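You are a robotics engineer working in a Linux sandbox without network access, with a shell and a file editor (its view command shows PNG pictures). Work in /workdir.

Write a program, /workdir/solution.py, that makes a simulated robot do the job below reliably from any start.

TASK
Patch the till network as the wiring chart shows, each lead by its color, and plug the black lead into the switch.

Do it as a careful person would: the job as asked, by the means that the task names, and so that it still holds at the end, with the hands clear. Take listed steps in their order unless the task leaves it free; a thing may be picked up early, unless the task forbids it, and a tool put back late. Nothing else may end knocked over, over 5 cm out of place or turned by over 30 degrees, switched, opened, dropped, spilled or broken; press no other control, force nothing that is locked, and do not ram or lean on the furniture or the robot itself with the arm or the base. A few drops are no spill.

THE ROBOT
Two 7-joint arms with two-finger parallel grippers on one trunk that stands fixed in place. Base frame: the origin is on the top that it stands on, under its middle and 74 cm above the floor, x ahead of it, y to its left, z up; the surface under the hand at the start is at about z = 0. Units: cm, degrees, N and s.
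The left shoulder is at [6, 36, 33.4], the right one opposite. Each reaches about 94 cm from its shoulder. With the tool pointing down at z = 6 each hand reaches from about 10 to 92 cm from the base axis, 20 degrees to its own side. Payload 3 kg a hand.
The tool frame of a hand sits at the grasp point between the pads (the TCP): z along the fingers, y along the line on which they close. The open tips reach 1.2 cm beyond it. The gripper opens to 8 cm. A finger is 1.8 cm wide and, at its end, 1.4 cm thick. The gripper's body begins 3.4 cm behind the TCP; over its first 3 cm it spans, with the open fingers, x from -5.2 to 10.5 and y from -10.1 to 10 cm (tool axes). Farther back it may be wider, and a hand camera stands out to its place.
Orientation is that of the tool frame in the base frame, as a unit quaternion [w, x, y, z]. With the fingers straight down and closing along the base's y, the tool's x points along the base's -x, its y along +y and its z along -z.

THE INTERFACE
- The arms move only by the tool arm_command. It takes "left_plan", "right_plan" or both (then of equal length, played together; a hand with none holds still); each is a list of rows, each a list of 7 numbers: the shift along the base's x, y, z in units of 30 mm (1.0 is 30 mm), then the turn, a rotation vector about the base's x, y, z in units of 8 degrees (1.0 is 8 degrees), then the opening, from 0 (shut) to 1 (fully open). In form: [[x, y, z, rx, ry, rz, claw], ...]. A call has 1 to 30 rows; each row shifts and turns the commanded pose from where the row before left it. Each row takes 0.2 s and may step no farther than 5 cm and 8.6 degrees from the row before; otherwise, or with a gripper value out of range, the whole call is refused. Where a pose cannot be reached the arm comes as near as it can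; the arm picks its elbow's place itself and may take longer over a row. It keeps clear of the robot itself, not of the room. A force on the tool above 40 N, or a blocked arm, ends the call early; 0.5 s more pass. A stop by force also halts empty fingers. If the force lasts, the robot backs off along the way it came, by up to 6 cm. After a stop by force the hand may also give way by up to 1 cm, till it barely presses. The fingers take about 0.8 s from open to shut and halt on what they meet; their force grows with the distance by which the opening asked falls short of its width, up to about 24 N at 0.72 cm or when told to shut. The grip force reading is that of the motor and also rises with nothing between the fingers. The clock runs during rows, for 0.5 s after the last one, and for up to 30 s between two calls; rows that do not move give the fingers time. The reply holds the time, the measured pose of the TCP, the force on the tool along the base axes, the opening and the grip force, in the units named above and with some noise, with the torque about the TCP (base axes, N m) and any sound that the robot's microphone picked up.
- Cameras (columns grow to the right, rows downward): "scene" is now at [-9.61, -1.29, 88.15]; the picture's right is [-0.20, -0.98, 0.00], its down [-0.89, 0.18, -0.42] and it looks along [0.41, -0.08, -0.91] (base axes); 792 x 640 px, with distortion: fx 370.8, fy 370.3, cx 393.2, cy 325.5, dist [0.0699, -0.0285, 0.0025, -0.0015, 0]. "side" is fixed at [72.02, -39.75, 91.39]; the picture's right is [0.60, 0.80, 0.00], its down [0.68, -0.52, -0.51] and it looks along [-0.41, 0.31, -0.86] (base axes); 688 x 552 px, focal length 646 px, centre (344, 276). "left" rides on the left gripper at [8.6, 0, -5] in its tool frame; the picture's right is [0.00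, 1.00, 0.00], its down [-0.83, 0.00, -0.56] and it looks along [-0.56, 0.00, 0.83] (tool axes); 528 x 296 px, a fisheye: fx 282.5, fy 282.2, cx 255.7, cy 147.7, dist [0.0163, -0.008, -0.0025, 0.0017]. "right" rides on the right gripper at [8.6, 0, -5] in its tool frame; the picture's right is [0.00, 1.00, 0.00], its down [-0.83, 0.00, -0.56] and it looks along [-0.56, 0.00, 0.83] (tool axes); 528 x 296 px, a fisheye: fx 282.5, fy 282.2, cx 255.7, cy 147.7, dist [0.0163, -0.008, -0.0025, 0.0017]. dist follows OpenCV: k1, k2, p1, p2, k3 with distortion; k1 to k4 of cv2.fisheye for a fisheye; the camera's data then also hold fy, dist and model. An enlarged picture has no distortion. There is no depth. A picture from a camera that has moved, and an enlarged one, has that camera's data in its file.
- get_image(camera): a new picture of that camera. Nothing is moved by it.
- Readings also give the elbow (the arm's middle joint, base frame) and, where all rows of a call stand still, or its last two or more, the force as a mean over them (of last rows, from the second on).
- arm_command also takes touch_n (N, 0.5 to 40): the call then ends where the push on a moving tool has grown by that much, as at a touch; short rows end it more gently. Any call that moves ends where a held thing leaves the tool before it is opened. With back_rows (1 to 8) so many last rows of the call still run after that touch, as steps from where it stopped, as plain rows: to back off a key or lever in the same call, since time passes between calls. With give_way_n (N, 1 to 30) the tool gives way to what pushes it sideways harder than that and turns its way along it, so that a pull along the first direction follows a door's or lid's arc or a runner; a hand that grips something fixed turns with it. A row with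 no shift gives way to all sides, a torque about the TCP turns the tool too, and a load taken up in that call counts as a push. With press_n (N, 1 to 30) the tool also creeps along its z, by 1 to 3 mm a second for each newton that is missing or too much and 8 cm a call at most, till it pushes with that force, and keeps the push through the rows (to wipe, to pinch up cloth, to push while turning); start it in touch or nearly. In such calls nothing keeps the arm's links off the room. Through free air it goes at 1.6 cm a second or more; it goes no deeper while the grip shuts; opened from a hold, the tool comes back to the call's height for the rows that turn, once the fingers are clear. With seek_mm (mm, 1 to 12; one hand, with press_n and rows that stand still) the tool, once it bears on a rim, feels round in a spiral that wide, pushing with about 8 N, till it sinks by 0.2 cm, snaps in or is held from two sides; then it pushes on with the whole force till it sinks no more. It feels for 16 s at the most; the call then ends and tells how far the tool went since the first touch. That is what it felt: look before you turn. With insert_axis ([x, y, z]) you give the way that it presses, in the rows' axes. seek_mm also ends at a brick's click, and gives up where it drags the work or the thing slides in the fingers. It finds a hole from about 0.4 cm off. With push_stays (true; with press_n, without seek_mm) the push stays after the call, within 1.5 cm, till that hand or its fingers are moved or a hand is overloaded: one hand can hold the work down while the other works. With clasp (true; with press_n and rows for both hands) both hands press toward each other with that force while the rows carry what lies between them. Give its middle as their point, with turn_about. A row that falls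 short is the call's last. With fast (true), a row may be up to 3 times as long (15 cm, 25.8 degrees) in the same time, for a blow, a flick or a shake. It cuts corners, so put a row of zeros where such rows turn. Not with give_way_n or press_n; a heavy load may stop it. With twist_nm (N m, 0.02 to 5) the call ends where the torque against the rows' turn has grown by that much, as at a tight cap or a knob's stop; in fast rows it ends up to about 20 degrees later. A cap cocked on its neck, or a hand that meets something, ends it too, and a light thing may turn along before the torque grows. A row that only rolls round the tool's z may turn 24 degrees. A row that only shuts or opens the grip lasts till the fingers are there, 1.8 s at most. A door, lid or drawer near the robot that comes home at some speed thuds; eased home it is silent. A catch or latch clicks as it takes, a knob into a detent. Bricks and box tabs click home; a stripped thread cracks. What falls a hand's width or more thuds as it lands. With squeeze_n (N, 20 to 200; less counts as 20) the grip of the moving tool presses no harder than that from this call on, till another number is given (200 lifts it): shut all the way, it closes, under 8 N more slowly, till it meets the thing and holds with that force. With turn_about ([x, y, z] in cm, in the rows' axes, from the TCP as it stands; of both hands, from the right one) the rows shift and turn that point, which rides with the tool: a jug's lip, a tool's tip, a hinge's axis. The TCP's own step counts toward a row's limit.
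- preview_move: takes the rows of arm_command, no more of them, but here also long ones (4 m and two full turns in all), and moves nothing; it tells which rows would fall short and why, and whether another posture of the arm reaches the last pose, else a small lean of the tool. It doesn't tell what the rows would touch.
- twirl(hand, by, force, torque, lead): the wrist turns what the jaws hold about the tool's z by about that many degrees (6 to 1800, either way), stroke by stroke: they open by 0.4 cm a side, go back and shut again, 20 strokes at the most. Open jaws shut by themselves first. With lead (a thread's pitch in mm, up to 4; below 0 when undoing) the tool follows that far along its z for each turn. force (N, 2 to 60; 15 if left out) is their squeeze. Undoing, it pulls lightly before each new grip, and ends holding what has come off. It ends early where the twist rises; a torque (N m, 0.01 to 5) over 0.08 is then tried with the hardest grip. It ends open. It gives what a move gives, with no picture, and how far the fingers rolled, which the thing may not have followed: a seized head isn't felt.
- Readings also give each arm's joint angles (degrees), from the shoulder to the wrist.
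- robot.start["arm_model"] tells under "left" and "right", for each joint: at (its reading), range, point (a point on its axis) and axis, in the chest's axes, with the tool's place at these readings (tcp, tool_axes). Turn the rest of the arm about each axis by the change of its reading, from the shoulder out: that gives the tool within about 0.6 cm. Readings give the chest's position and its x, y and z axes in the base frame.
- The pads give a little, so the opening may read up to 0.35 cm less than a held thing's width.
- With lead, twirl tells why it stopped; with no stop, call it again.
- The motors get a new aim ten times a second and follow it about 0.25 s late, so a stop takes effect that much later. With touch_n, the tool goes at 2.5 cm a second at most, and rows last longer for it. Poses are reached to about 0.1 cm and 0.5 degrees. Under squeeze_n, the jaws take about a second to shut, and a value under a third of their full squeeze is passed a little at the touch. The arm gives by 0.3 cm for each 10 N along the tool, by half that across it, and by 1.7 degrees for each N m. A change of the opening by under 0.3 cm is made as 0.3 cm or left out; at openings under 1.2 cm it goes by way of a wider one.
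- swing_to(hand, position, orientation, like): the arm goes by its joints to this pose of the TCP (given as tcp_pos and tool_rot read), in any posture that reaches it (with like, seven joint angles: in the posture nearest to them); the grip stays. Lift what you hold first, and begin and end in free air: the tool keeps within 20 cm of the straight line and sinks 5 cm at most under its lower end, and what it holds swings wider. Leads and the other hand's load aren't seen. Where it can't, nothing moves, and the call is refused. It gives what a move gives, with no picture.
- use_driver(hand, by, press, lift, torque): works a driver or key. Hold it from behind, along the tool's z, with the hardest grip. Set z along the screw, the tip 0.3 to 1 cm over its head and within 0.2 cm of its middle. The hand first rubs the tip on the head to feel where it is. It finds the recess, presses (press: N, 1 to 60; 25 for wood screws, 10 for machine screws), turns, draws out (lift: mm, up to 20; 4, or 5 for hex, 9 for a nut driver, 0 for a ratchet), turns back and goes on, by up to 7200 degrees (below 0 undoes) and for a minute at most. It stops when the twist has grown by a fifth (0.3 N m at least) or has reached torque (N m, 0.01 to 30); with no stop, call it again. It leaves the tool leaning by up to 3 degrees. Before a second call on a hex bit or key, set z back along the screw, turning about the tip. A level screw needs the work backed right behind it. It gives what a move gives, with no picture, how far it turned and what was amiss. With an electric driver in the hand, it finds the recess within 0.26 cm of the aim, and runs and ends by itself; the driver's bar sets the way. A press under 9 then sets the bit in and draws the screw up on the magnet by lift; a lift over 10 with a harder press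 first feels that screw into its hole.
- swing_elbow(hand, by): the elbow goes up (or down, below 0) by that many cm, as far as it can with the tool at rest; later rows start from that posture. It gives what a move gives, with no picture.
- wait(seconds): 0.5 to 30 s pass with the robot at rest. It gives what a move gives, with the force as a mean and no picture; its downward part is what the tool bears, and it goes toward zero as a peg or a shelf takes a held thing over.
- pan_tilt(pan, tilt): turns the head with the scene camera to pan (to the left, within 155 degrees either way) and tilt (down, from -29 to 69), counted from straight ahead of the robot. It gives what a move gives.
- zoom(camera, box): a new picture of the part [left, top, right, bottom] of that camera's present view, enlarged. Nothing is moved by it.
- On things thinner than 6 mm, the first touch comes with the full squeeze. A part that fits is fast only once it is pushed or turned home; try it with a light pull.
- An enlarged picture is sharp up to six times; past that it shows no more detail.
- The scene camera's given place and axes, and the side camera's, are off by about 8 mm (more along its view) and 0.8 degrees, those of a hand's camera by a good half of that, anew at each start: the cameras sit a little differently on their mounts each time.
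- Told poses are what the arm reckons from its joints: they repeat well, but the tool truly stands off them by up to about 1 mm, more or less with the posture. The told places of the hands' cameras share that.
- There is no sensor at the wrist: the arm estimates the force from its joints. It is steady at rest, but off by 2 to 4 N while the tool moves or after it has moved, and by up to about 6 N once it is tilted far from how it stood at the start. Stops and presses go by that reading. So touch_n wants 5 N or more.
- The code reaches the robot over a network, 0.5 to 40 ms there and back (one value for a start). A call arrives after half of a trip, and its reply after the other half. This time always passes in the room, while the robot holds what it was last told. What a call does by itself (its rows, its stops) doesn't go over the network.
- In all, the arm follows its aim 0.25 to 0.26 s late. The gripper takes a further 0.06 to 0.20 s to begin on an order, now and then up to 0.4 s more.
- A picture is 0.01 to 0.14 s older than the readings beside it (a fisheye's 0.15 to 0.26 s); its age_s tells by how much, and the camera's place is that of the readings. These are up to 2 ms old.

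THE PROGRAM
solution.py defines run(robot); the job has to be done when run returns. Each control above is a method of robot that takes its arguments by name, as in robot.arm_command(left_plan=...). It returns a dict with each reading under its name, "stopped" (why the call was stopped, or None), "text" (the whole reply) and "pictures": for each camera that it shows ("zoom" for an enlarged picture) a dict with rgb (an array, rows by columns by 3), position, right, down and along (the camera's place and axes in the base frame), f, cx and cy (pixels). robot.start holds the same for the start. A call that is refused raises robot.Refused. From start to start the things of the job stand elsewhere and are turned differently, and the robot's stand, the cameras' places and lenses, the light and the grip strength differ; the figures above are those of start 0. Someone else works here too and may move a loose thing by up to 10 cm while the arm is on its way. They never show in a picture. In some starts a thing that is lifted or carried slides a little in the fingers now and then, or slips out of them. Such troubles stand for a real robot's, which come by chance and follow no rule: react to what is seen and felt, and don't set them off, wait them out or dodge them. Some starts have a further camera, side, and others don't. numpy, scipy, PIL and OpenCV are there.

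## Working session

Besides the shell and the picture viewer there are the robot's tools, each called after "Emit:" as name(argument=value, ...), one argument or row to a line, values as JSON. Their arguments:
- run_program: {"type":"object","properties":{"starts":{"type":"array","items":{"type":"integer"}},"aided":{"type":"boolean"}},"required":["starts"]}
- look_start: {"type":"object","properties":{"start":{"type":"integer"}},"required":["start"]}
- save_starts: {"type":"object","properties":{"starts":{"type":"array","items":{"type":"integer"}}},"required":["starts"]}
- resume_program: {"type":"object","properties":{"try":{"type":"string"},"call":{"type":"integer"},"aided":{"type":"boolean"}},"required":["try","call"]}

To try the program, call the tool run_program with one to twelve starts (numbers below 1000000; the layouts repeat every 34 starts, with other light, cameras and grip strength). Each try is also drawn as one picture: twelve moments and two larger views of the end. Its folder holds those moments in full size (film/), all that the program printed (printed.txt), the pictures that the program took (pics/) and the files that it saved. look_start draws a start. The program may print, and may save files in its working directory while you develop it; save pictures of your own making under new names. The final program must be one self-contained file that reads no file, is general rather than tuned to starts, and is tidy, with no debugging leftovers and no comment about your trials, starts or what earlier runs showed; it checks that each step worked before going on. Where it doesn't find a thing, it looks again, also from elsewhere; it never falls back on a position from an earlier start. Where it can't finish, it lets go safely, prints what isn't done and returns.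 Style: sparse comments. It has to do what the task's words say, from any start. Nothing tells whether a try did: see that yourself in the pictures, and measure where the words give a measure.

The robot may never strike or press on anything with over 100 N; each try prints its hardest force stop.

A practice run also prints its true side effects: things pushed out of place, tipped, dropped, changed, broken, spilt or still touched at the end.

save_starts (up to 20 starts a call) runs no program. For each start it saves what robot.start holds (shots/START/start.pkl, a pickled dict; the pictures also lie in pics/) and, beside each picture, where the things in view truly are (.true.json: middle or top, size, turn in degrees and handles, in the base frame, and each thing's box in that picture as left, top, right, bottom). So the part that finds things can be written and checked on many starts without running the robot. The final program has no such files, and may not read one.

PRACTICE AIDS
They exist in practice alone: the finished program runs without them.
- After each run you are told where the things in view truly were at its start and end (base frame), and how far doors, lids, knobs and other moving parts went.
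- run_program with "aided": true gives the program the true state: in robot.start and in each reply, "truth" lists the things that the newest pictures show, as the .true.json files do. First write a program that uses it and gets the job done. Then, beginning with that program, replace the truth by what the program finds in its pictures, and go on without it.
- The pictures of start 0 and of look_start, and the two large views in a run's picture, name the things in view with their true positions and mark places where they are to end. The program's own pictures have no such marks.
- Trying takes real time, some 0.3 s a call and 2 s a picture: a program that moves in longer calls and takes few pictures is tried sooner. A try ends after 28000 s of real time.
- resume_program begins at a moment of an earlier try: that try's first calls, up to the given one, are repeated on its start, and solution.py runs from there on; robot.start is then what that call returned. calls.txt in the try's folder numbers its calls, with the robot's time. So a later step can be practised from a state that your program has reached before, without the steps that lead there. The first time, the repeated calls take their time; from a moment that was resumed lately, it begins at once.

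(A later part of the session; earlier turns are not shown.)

View /workdir/tmp/a.png

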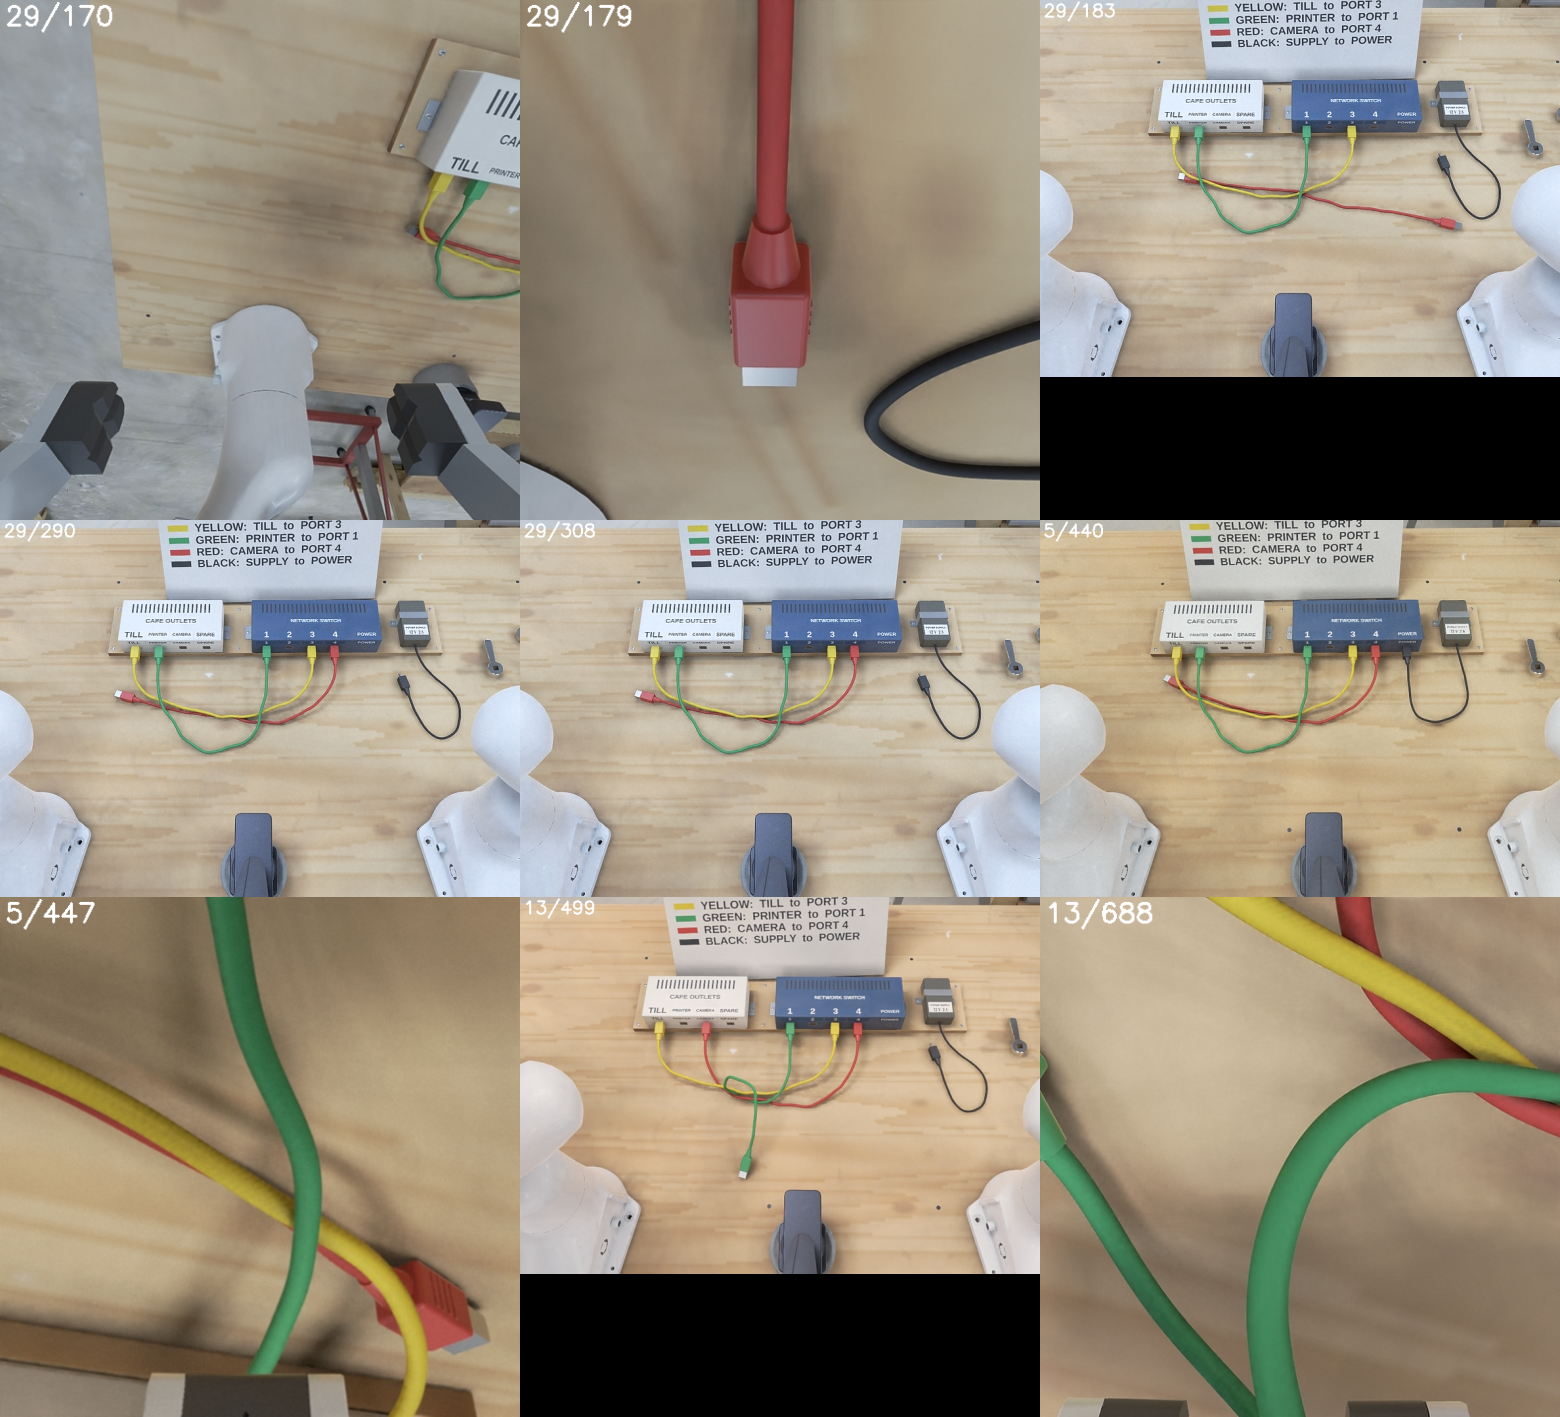

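```bash
cd /workdir && wc -l src/*.py && cat mk.sh && cat src/p1_base.py
```

```text
   46 src/dbg.py
  272 src/p1_base.py
  255 src/p2_leads.py
  222 src/p3_arm.py
  166 src/p4_setup.py
  196 src/p5_plan.py
  381 src/p6_act.py
   17 src/st.py
    9 src/x1.py
   32 src/x2.py
   43 src/x3.py
   38 src/x4.py
 1677 total
#!/bin/bash
cd /workdir/src; cat p1_base.py p2_leads.py p3_arm.py p4_setup.py p5_plan.py p6_act.py "$@" dbg.py > /workdir/solution.py
"""Patches the till network as its wiring chart shows, then plugs the black lead into the switch.

Poses are [x, y, z, yaw, pitch, roll] in cm and degrees. Unless named otherwise they are in the
board's frame: origin on the bench under the TILL port, x into the boxes, y to the left, z up.
A plug's frame sits where its nose leaves its body, x along the nose. A hand's frame sits at the
TCP, x away from its camera, z up its fingers.
"""
from collections import Counter
from dataclasses import dataclass
from itertools import product

import cv2
import numpy as np
from numpy.linalg import inv, norm
from scipy import ndimage as ndi
from scipy.optimize import least_squares
from scipy.spatial import cKDTree
from scipy.spatial.transform import Rotation

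PATCH_COLOURS = ('yellow', 'green', 'red')
COLOURS = PATCH_COLOURS + ('black',)
PORT_NAMES = ('TILL', 'PRINTER', 'CAMERA', 'SPARE', 'PORT 1', 'PORT 2', 'PORT 3', 'PORT 4', 'POWER')
PORTS = np.array([[0.0, -y, 3.4] for y in (0, 4.4, 8.8, 13.2, 24.4, 28.6, 32.8, 37.0, 42.8)])
OUTLETS, SWITCH, POWER = range(0, 4), range(4, 9), 8
BOX_TOP, BOX_DEPTH, SWITCH_WIDTH, SWITCH_MIDDLE = 6.0, 8.9, 23.9, -33.65
CHART_FOOT, CHART_SLOPE = 12.6, 55.0

# Solid things as x range, y range and height: the board, the outlets, the switch, the supply, the chart.
SOLIDS = [(-0.1, 11, -58, 5.8, 1.2), (0, 8.9, -16.2, 2.8, 6), (0, 8.9, -45.6, -21.7, 6),
          (1.3, 9.6, -55.1, -50.2, 5), (12, 35, -70, 25, 27)]
SUPPLY_EXIT, BLACK_LENGTH, PATCH_LENGTH = np.array([0.9, -52.5, 2.5]), 36.0, 49.5
BODY, TAIL, PATCH_NOSE, BLACK_NOSE = 2.48, -3.73, 1.3, 1.0
GRIP_X, CARRY_Z, TURN_Z, CARRY_PITCH, SNAG = -1.6, 6.5, 18.0, 12.0, 15.0

# Hand camera zooms in degrees: to the right of its axis, below it, and the width.
WIDE, NEAR, DOWN, CLOSE = (0, 0, 81), (0, 0, 59), (0, -12, 61), (0, 0, 41)
PARK_REACH, PARK_AZIMUTH, PARK_Z, TRAVEL_Z = 40.0, 42.0, 38.0, 33.0
GLARE = 0.1
FLIP = np.diag([-1.0, 1.0, -1.0])


class Trouble(Exception):
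    """A step did not work."""


# ---------------------------------------------------------------- geometry

def wrap(angle):
    return (angle + 180.0) % 360.0 - 180.0


def heading(angle):
    angle = np.radians(angle)
    return np.stack([np.cos(angle), np.sin(angle)], -1)


def bearing(v):
    return np.degrees(np.arctan2(v[..., 1], v[..., 0]))


def pose(x=0.0, y=0.0, z=0.0, yaw=0.0, pitch=0.0, roll=0.0):
    return np.stack(np.broadcast_arrays(x, y, z, yaw, pitch, roll), -1).astype(float)


def frame(v):
    """The 4x4 matrix of a pose, or of each in an array of poses."""
    T = np.zeros(v.shape[:-1] + (4, 4))
    angles = (v[..., 3:] * [1, -1, 1]).reshape(-1, 3)
    T[..., :3, :3] = Rotation.from_euler('ZYX', angles, degrees=True).as_matrix().reshape(T[..., :3, :3].shape)
    T[..., :3, 3], T[..., 3, 3] = v[..., :3], 1.0
    return T


def coords(T, near_yaw=0.0):
    yaw, dip, roll = Rotation.from_matrix(T[:3, :3]).as_euler('ZYX', degrees=True)
    return np.r_[T[:3, 3], near_yaw + wrap(yaw - near_yaw), -dip, roll]


def apply(T, points):
    shift = T[..., None, :3, 3] if T.ndim > 2 else T[:3, 3]
    return np.asarray(points) @ np.swapaxes(T[..., :3, :3], -1, -2) + shift


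def backed(v, distance):
    """The hand's pose drawn back along its fingers."""
    return np.concatenate([v[..., :3] + distance * frame(v)[..., :3, 2], v[..., 3:]], -1)


def grid(xs, ys, zs):
    return np.stack(np.meshgrid(xs, ys, zs, indexing='ij'), -1).astype(float)


def combinations(*options):
    return [axis.ravel() for axis in np.meshgrid(*options, indexing='ij')]


def block(xs, ys, zs):
    return grid(xs, ys, zs).reshape(-1, 3)


def sub_peak(values):
    i = int(np.clip(np.argmax(values), 1, len(values) - 2))
    bend = values[i - 1] - 2 * values[i] + values[i + 1]
    return i + (np.clip(0.5 * (values[i - 1] - values[i + 1]) / bend, -1, 1) if bend < 0 else 0)


# ---------------------------------------------------------------- pictures

@dataclass
class View:
    rgb: np.ndarray
    f: float
    centre: np.ndarray
    T: np.ndarray

    @classmethod
    def of(cls, picture):
        T = np.eye(4)
        u, _, v = np.linalg.svd(np.array([picture['right'], picture['down'], picture['along']], float).T)
        T[:3, :3], T[:3, 3] = u @ v, picture['position']
        return cls(picture['rgb'], picture['f'], np.array([picture['cx'], picture['cy']]), T)

    def placed(self, T):
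        return View(self.rgb, self.f, self.centre, T)

    def above_fingers(self):
        """The part of a hand's picture that the fingers do not reach into."""
        return View(self.rgb[:int(self.centre[1] + 0.3 * self.f)], self.f, self.centre, self.T)

    def project(self, points):
        local = (points - self.T[:3, 3]) @ self.T[:3, :3]
        return self.f * local[..., :2] / np.maximum(local[..., 2:], 1e-3) + self.centre

    def behind(self, point, z):
        """Where the line of sight through the point comes down to that height."""
        ray = point - self.T[:3, 3]
        return point[:2] + ray[:2] * (z - point[2]) / ray[2]

    def scale(self, point):
        """Pixels per cm at that point."""
        return self.f / ((point - self.T[:3, 3]) @ self.T[:3, 2])

    def shows(self, pixels, margin=2):
        return np.all((pixels > margin) & (pixels < np.array(self.rgb.shape[1::-1]) - 1 - margin), -1)

    def sample(self, points):
        """The picture at a 2-D grid of points, and where it has them in view."""
        pixels = np.clip(self.project(points), -9, 9999).astype(np.float32)
        image = cv2.remap(self.rgb, pixels[..., 0], pixels[..., 1], cv2.INTER_LINEAR,
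                          borderMode=cv2.BORDER_REPLICATE)
        return image, self.shows(pixels)


def tint(rgb, colour):
    """Positive where the picture has that colour."""
    smooth = cv2.GaussianBlur(rgb.astype(np.float32), (0, 0), 0.8)
    log = np.log(smooth + 8)
    warm, gold = log[..., 0] - log[..., 1], log[..., 1] - log[..., 2]
    if colour == 'red':
        return np.minimum(warm - 0.42, warm - gold - 0.25)
    if colour == 'green':
        return 2 * np.minimum(-warm - 0.15, gold + 0.02)
    if colour == 'yellow':
        return np.minimum(gold - 1.5 * warm - 0.33, 2 * (warm + 0.1))
    if colour == 'blue':
        return np.minimum(-warm - gold - 0.3, -gold - 0.1)
    wood = (warm + gold > 0.22) & (warm + gold < 0.9)
    level, hue = np.median([log[..., 0][wood], (warm + gold)[wood]], 1) if wood.any() else (5.0, 0.45)
    darkness = level - log.max(-1)
    return np.minimum(darkness - 0.4, hue * (0.62 + 0.2 * np.clip(darkness, 0, 1)) - np.abs(warm) - np.abs(gold))


def blobs(mask):
    """The mask's connected parts as arrays of (row, column), largest first."""
    labels, _ = ndi.label(mask, np.ones((3, 3)))
    parts = [np.argwhere(labels[box] == n + 1) + [box[0].start, box[1].start]
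             for n, box in enumerate(ndi.find_objects(labels))]
    return sorted(parts, key=len, reverse=True)


def find_board(view, around, reach, cell):
    """The board's pose in the view's frame, from the outline of the blue switch's top."""
    steps = np.arange(-reach, reach, cell)
    points = grid(around[0] + steps, around[1] + steps, [BOX_TOP])[:, :, 0]
    image, seen = view.sample(points)
    gap = np.ones((int(1.2 / cell) | 1,) * 2, np.uint8)
    mask = cv2.morphologyEx(((tint(image, 'blue') > 0) & seen).astype(np.uint8), cv2.MORPH_CLOSE, gap)
    found = []
    for part in blobs(cv2.morphologyEx(mask, cv2.MORPH_OPEN, gap))[:6]:
        xy = points[part[:, 0], part[:, 1], :2]
        middle, size, angle = cv2.minAreaRect(xy.astype(np.float32))
        if not (21 < max(size) < 29 and 7.5 < min(size) < 15 and len(xy) * cell ** 2 > 0.7 * np.prod(size)):
            continue
        yaw = angle + (90 if size[0] > size[1] else 0)
        if heading(yaw) @ (middle - view.T[:2, 3]) < 0:
            yaw += 180
        ahead, left = heading(yaw), heading(yaw + 90)
        # The front and end faces are blue too, so only the back strip of the top is measured.
        back = np.percentile(xy @ ahead, 99) + 0.1
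        ends = np.percentile((xy @ left)[xy @ ahead > back - 1.5], [1, 99])
        camera = view.T[:2, 3] @ left
        side = (ends.mean() if ends[0] < camera < ends[1] else
                ends[0] + SWITCH_WIDTH / 2 - 0.2 if camera > ends[1] else ends[1] - SWITCH_WIDTH / 2 + 0.2)
        origin = (back - BOX_DEPTH) * ahead + (side - SWITCH_MIDDLE) * left
        found.append((norm(middle - view.T[:2, 3]), pose(*origin, 0, wrap(yaw))))
    return min(found, key=lambda item: item[0])[1] if found else None


def find_port(view, place, search, is_round):
    """Where the port's dark opening shows on the face, within `search` cm of `place`."""
    cell, run = 0.02, (9 if is_round else 35)
    half_w, half_h = (16, 16) if is_round else (32, 23)
    slack = 5 if search > 1 else 3
    edge_room = slack + 4
    spare = int(search / cell) + edge_room
    ys, zs = (-cell * np.arange(-n - spare, n + spare + 1) for n in (half_w, half_h))
    image, _ = view.sample(place + grid([0], ys, zs)[0].transpose(1, 0, 2))
    grey = np.log(image.mean(2) + 10)
    across = ndi.uniform_filter1d(ndi.gaussian_filter(grey, 1.5, order=(0, 1)), run, 0)
    down = ndi.uniform_filter1d(ndi.gaussian_filter(grey, 1.5, order=(1, 0)), run, 1)
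    sides = [np.roll(ndi.maximum_filter1d(sign * edge, 2 * slack + 1, axis), -sign * half, axis)
             for edge, axis, half in ((across, 1, half_w), (down, 0, half_h)) for sign in (-1, 1)]
    top, left = half_h + edge_room, half_w + edge_room
    score = ndi.gaussian_filter(np.min(sides, 0), 1.5)[top:-top, left:-left]
    if score.max() < 0.02:
        return None
    i, j = np.add(np.unravel_index(score.argmax(), score.shape), (top, left))

    def middle(line, at, half):
        starts = {sign: at + sign * half - edge_room for sign in (-1, 1)}
        return np.mean([n + sub_peak(sign * line[n:n + 2 * edge_room + 1]) for sign, n in starts.items()])

    found = place + [0, ys[0] - cell * middle(across[i], j, half_w), zs[0] - cell * middle(down[:, j], i, half_h)]
    return found if view.shows(view.project(found), 0.7 * view.scale(found)) else None


def read_chart(view):
    """Follows each coloured line of the chart's drawing to the two squares that it joins."""
    cell = 0.08
    up, across = np.arange(36, 8, -cell), np.arange(25, -65, -cell)
    run, rise = heading(CHART_SLOPE)
    points = np.stack(np.broadcast_arrays(CHART_FOOT + run * up[:, None], across, rise * up[:, None]), -1)
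    image, seen = view.sample(points)
    panels = [p for p in blobs((tint(image, 'blue') > 0) & seen)[:4] if 12 < np.ptp(p[:, 1]) * cell < 20]
    if not panels:
        return None
    panel = panels[0]
    top, bottom, width = panel[:, 0].min(), panel[:, 0].max(), np.ptp(panel[:, 1])
    first, last = max(int(panel[:, 1].min() - 1.15 * width), 0), panel[:, 1].max()
    drawing = image[top:int(bottom + 0.4 * width), first:last]
    tips = {}
    for colour in PATCH_COLOURS:
        line = [p for p in blobs(tint(drawing, colour) > 0) if len(p) > 60]
        if not line:
            return None
        line = np.concatenate(line)
        outlet_side = line[:, 1] < panel[:, 1].min() - first
        if outlet_side.all() or not outlet_side.any():
            return None
        tips[colour] = [p[p[:, 0] <= p[:, 0].min() + 3].mean(0) for p in (line[outlet_side], line[~outlet_side])]
    rows, columns = np.concatenate(list(tips.values())).T
    every = np.arange(drawing.shape[1])
    level = np.polyval(np.polyfit(columns, rows, 1), every) - 0.022 * width
    profile = ndi.map_coordinates(drawing[..., 2].astype(float), [level, every], order=1)
    dark = profile < 0.7 * np.median(image[panel[:, 0], panel[:, 1], 2])
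    squares = np.array(sorted(p[:, 1].mean() for p in blobs(dark[None]) if len(p) > 0.05 * width))
    if len(squares) != len(PORTS):
        return None
    wiring = {colour: [int(np.abs(squares - tip[1]).argmin()) for tip in ends] for colour, ends in tips.items()}
    used = sum(wiring.values(), [])
    fits = np.abs(squares[used] - columns).max() < 0.04 * width and len(set(used) - {POWER}) == len(used)
    return wiring if fits and all(a in OUTLETS and b in SWITCH for a, b in wiring.values()) else None
```

```bash
cd /workdir && cat src/p2_leads.py
```

```text
# ---------------------------------------------------------------- plugs and leads

def plug_hulls():
    """A plug's rounded body and its tapered sleeve, as points on two convex hulls."""
    rounding, corner = 0.14, block([0, 1], [0, 1], [0, 1])[1:]
    corner = np.array([BODY / 2, 0.743, 0.71]) - rounding + rounding * corner / norm(corner, axis=1, keepdims=True)
    body = (block([-1, 1], [-1, 1], [-1, 1])[:, None] * corner).reshape(-1, 3) - [BODY / 2, 0, 0]
    ring = heading(np.arange(0, 360, 15))
    return body, np.concatenate([np.c_[np.full(len(ring), x), r * ring] for x, r in ((-BODY, 0.54), (TAIL, 0.32))])


PLUG_HULLS = plug_hulls()


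def outline(view, v):
    """Points of the plug, in its own frame, that lie on its silhouette, and their normals in the picture."""
    hulls, rims = [], []
    for part in PLUG_HULLS:
        pixels = view.project(apply(frame(v), part)).astype(np.float32)
        order = cv2.convexHull(pixels, returnPoints=False).ravel()
        ring = part[np.r_[order, order[0]]]
        along = np.r_[0, np.cumsum(norm(np.diff(ring, axis=0), axis=1))]
        rims.append(np.stack([np.interp(np.arange(0, along[-1], 0.1), along, axis) for axis in ring.T], 1))
        hulls.append(pixels[order])
    points, normals = [], []
    for rim, other in zip(rims, hulls[::-1]):
        pixels = view.project(apply(frame(v), rim))
        free = np.array([cv2.pointPolygonTest(other, tuple(map(float, pixel)), False) < 0 for pixel in pixels])
        free &= rim[:, 0] > TAIL + 0.1
        points.append(rim[free])
        normals.append(heading(bearing(np.roll(pixels, -1, 0) - np.roll(pixels, 1, 0)) - 90)[free])
    return np.concatenate(points), np.concatenate(normals)


def softened(error):
    return np.sign(error) * np.sqrt(np.log1p(error ** 2))


def fit_plug(view, colour, prior, spread, shifts=((0, 0, 0, 0, 0, 0),), sides=True):
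    """Fits the plug's silhouette to its colour. Gives its pose and the share of outline that matches."""
    mask = (tint(view.rgb, colour) > (0 if colour == 'black' else -GLARE)).astype(np.uint8)
    inside, outside = (cv2.distanceTransform(m, cv2.DIST_L2, cv2.DIST_MASK_PRECISE) for m in (mask, 1 - mask))
    field = cv2.GaussianBlur(np.clip(outside - inside, -300, 300), (0, 0), 1.0) / view.scale(prior[:3])

    def rim(v):
        points = outline(view, v)[0]
        return points[sides | (np.abs(points[:, 1]) < 0.56)]

    def gaps(v, points):
        pixels = view.project(apply(frame(v), points))
        return ndi.map_coordinates(field, pixels.T[::-1], order=1, mode='constant', cval=1.0)

    def cost(v, points, soft):
        return np.r_[softened(gaps(v, points) / soft), (v - prior) / spread]

    best = None
    for shift in shifts:
        v = prior + shift
        for soft in (0.25, 0.08, 0.04):
            v = least_squares(cost, v, x_scale=[1, 1, 1, 30, 30, 30], args=(rim(v), soft), max_nfev=25).x
        match = np.mean(np.abs(gaps(v, rim(v))) < 0.06)
        if best is None or match > best[1] + 0.03:
            best = v, match
        if match > 0.85:
            break
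    return sharpen_fit(view, best[0], prior, spread), best[1]


def sharpen_fit(view, v, prior, spread):
    """Moves the outline to where the picture is half way from the colour inside it to that outside."""
    image, scale = cv2.GaussianBlur(view.rgb.astype(np.float32), (0, 0), 0.7), view.scale(v[:3])

    def cost(v, points, edges, normals, weights):
        gaps = np.sum((view.project(apply(frame(v), points)) - edges) * normals, 1) / scale
        return np.r_[weights * softened(gaps / 0.025), (v - prior) / spread]

    for reach in (0.16, 0.12, 0.09):
        points, normals = outline(view, v)
        pixels, offsets = view.project(apply(frame(v), points)), np.linspace(-1, 1, 21) * max(reach * scale, 4)
        cuts = (pixels[:, None] + offsets[:, None] * normals[:, None]).astype(np.float32)
        cuts = cv2.remap(image, cuts[..., 0], cuts[..., 1], cv2.INTER_LINEAR, borderMode=cv2.BORDER_REPLICATE)
        outer = cuts[:, -3:].mean(1)
        contrast = cuts[:, :3].mean(1) - outer
        share = np.einsum('nkc,nc->nk', cuts - outer[:, None], contrast) / (np.sum(contrast ** 2, 1)[:, None] + 1)
        edges = pixels + normals * (2 * np.clip(share, 0, 1).mean(1, keepdims=True) - 1) * offsets[-1]
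        weights = np.clip(norm(contrast, axis=1) / 20 - 1, 0, 1)
        v = least_squares(cost, v, x_scale=[1, 1, 1, 30, 30, 30], args=(points, edges, normals, weights), max_nfev=25).x
    return v


def fit_held(view, colour, guess):
    """Fits the plug between the fingers, in the hand's frame."""
    shifts = [pose(), pose(-0.5), pose(0.5), pose(pitch=15), pose(pitch=-15), pose(z=-0.5), pose(1.0), pose(-1.0)]
    held, match = fit_plug(view, colour, guess * [1, 0, 1, 0, 1, 1], [0.3, 0.1, 0.2, 1.5, 6, 5], shifts, colour != 'black')
    # The picture tells distance poorly, so only a large slide along the plug is believed.
    ray = held[:3] - view.T[:3, 3]
    held[:3] -= ray / ray[0] * np.clip(held[0] - guess[0], -0.25, 0.55)
    return sharpen_fit(view, held, held, [0.002, 0.1, 0.2, 1.0, 2, 2]), match


def on_its_side(view, v):
    """Whether a patch plug has the ribs and the narrow nose of its side face on top."""
    def strip(xs, ys, z):
        return np.log(view.sample(apply(frame(v), grid(xs, ys, [z])[:, :, 0]))[0] + 10.0)

    xs = np.arange(-2.05, -0.45, 0.02)
    shade = strip(xs, np.arange(-0.4, 0.41, 0.03), 0.71).mean((1, 2))
    ripple = shade - ndi.gaussian_filter1d(shade, 5, mode='nearest')
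    ribs = np.abs(np.exp(2j * np.pi * xs / np.arange(0.25, 0.36, 0.02)[:, None]) @ ripple).max() / len(xs)
    nose = strip(np.arange(0.6, 1.05, 0.03), np.arange(-0.9, 0.91, 0.02), 0.47).mean(0)
    edges = ndi.maximum_filter1d(norm(ndi.gaussian_filter1d(nose, 1.2, axis=0, order=1), axis=1), 3) + 0.002
    middles = np.arange(40, 51)
    narrow, wide = (np.max(edges[middles - half] * edges[middles + half]) for half in (21, 29))
    return 1000 * ribs + np.log(narrow / wide) > 4


@dataclass
class Plug:
    colour: str
    pose: np.ndarray
    cable: np.ndarray
    hidden: int = 0


class Bench:
    """The leads that one picture shows, seen from straight above."""

    def __init__(self, view, xs, ys, cell, plugged):
        self.cell, self.corner = cell, np.array([xs[0], ys[0]])
        points = grid(np.arange(*xs, cell), np.arange(*ys, cell), [0.6])[:, :, 0]
        pixels = view.project(points)
        seen = view.shows(pixels) & ~((points[..., 0] > 0.2) & (np.abs(points[..., 1] + 26.1) < 32.5))
        tints = {colour: ndi.map_coordinates(tint(view.rgb, colour), np.moveaxis(pixels, -1, 0)[::-1], order=1)
                 for colour in COLOURS}
        masks = {colour: (tinted > 0) & seen for colour, tinted in tints.items()}
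        # The blurred edge between green and wood looks yellow, and the shade beside a lead black.
        masks['yellow'] &= ~ndi.maximum_filter(masks['green'], 3)
        masks['black'] &= ~ndi.maximum_filter(np.any([masks[c] for c in PATCH_COLOURS], 0), int(0.7 / cell) | 1)
        masks['black'] &= norm(points[..., :2] - SUPPLY_EXIT[:2], axis=-1) < BLACK_LENGTH
        self.masks = {colour: mask.astype(np.float32) for colour, mask in masks.items()}
        self.cord = ((tints['black'] > -0.1) & seen).astype(np.float32)
        self.shown = view.shows(pixels).astype(np.float32)
        self.plugs = {colour: self.find_plugs(colour) for colour in COLOURS}
        masks['black'] &= (points[..., 0] < -1.8) | (points[..., 1] < -47)
        marks, nose = [], block(np.arange(0, 1.2, cell), np.arange(-0.5, 0.55, cell), [0])
        for n, colour in enumerate(COLOURS):
            mask = ndi.binary_opening(masks[colour], np.ones((2, 2)))
            tall = ndi.uniform_filter(self.masks[colour], int(1.1 / cell) | 1) > 0.85
            tall = ndi.maximum_filter(tall, int(1.4 / cell) | 1) | ((points[..., 0] > -9) & (colour in plugged))
            marks.append(np.c_[points[mask][:, :2], tall[mask], np.full(mask.sum(), n)])
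            marks += [np.c_[apply(frame(plug.pose), nose)[:, :2], np.tile([1, n], (len(nose), 1))] for plug in self.plugs[colour]]
        self.marks = np.concatenate(marks)

    def at(self, image, xy, order=0):
        return ndi.map_coordinates(image, np.moveaxis((xy - self.corner) / self.cell, -1, 0), order=order)

    def find_plugs(self, colour):
        """The plugs of that colour, best first."""
        own = self.masks[colour]
        # Where another lead lies on top, it is taken as half likely to hide this one.
        mask = np.maximum(own, 0.5 * np.max([self.masks[c] for c in PATCH_COLOURS], 0))
        dense = ndi.uniform_filter(mask, int(1.5 / self.cell) | 1) > 0.62
        dense &= ndi.uniform_filter(own, int(1.5 / self.cell) | 1) > 0.3
        stride = max(1, round(0.15 / self.cell))
        middles = np.argwhere(dense[::stride, ::stride]) * stride * self.cell + self.corner
        if not len(middles):
            return []
        middles = middles[::1 + len(middles) // 3000]
        half = BODY / 2
        regions = [(0.7, block(np.linspace(0.2 - half, half - 0.2, 6), [-0.55, -0.2, 0.2, 0.55], [0])),
                   (0.3, block(-half - np.linspace(0.3, 1.8, 6), [0], [0])),
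                   (-0.35, block(half + np.linspace(0.45, 1.2, 3), [-0.4, 0, 0.4], [0])),
                   (-0.35, block(np.linspace(-half, half, 5), [-1.3, 1.3], [0])),
                   (-0.3, block(-half - np.linspace(0.6, 1.4, 3), [-0.85, 0.85], [0]))]
        yaws = np.arange(-180, 180, 5.0)
        score = sum(weight * self.at(mask if weight > 0 else own,
                                     middles[:, None, None] + apply(frame(pose(yaw=yaws)), region)[..., :2]).mean(2)
                    for weight, region in regions)
        found = []
        while score.max() > 0.66 and len(found) < 6:
            i = score.max(1).argmax()
            near = norm(middles - middles[i], axis=1) < 2.2
            rows, columns = np.nonzero((score > score.max() - 0.03) & near[:, None])
            yaw = bearing(heading(yaws[columns]).mean(0))
            front = middles[rows].mean(0) + half * heading(yaw)
            cable = self.trace(colour, front + TAIL * heading(yaw), yaw + 180)
            if len(cable) > 3 or not self.at(self.shown, front[None] + (TAIL - 2.5) * heading(yaw))[0]:
                found.append((score.max() + 0.01 * min(len(cable), 40), Plug(colour, pose(*front, 0.7, yaw), cable)))
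            score[near] = 0
        return [plug for _, plug in sorted(found, key=lambda item: -item[0])]

    def trace(self, colour, start, yaw):
        """Follows a cable in steps of 0.5 cm, across short gaps."""
        soft = ndi.gaussian_filter(self.cord if colour == 'black' else self.masks[colour], 0.22 / self.cell)
        turns, points, gap = np.arange(-24.0, 25, 3), [start], 0
        while len(points) < 84 and gap < 8:
            ahead = points[-1] + heading(yaw + turns)[:, None] * np.array([0.6, 1.1, 1.6])[:, None]
            score = self.at(soft, ahead, 1).mean(1) - 0.001 * np.abs(turns)
            gap = gap + 1 if score.max() < 0.2 else 0
            yaw += 0 if gap else turns[score.argmax()]
            points.append(points[-1] + 0.5 * heading(yaw))
        return np.array(points[:len(points) - gap])

    def hidden_end(self, colour, cable):
        """Where the plug would lie if the cable, as far as it was traced, ran straight on."""
        length = BLACK_LENGTH + TAIL if colour == 'black' else PATCH_LENGTH + 2 * TAIL
        yaw, hidden = bearing(cable[-1] - cable[-6]), max(1, int(2 * length) - len(cable))
        rest = cable[-1] + 0.5 * np.arange(hidden, 0, -1)[:, None] * heading(yaw)
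        return Plug(colour, pose(*(rest[0] - TAIL * heading(yaw)), 0.7, yaw), np.r_[rest, cable[::-1]], hidden)

    def centred(self, colour, cable):
        """A cable's line from another picture, moved onto the cable in this one."""
        across = heading(bearing(np.gradient(cable, axis=0)) + 90)
        offsets = np.arange(-1.5, 1.55, 0.05)
        cuts = self.at(self.masks[colour], cable[:, None] + across[:, None] * offsets[:, None])
        width = cuts.sum(1) * 0.05
        good = np.flatnonzero((width > 0.2) & (width < 0.9))
        if len(good) < 6:
            return None
        shift = np.interp(np.arange(len(cable)), good, (cuts @ offsets)[good] / cuts.sum(1)[good])
        return cable + across * shift[:, None]


def without(marks, plug):
    """The marks (x, y, tall, colour) of all but this plug and its cable."""
    local = apply(inv(frame(plug.pose * [1, 1, 0, 1, 0, 0])), marks[:, :3] * [1, 1, 0])
    body = (np.abs(local[:, 0] + 1.3) < 3.3) & (np.abs(local[:, 1]) < 1.6)
    cable = cKDTree(plug.cable).query(marks[:, :2], distance_upper_bound=0.9)[0] < 0.9
    colours = np.array(COLOURS)[marks[:, 3].astype(int)]
    return marks[~((body | cable) & (colours == plug.colour) | body & (colours == 'black'))]


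def covered(marks, hands, half_width, half_length=1.0):
    """How many marks lie under or between the fingers, for each pose."""
    counts = np.zeros(len(hands), int)
    if len(marks):
        near = cKDTree(marks[:, :2]).query_ball_point(hands[:, :2], np.hypot(half_length, half_width))
        for n, hand in enumerate(hands):
            along, across = np.abs(heading(hand[3] + np.array([0, 90])) @ (marks[near[n], :2] - hand[:2]).T)
            counts[n] = np.sum((along < half_length) & (across < half_width))
    return counts


def finger_points(opening):
    pads = block([-0.9, 0.9], [opening / 2, opening / 2 + 1.4], [-1.2, 0.8])
    shanks = np.concatenate([block([-1, 1], [opening / 2 + 1.4 + 0.42 * (z - 0.8)], [z]) for z in (1.5, 2.2, 2.9)])
    return np.concatenate([np.r_[pads, shanks] * [1, side, 1] for side in (-1, 1)])


HAND_POINTS = np.concatenate([
    block([-2.4, 2.4], np.linspace(-10.1, 10.1, 31), [3.4]), block([-1.2, 0, 1.2], [-10.1, 10.1], [3.4]),
    block([-3.2, 3.2], np.linspace(-10.3, 10.3, 11), [5.0]), block([3.4, 4.4, 5.4], [-1.6, 0, 1.6], [4.4]),
    block([-7.4, -9.2, -11.0], [-2.2, 2.2], [3.4])])
```

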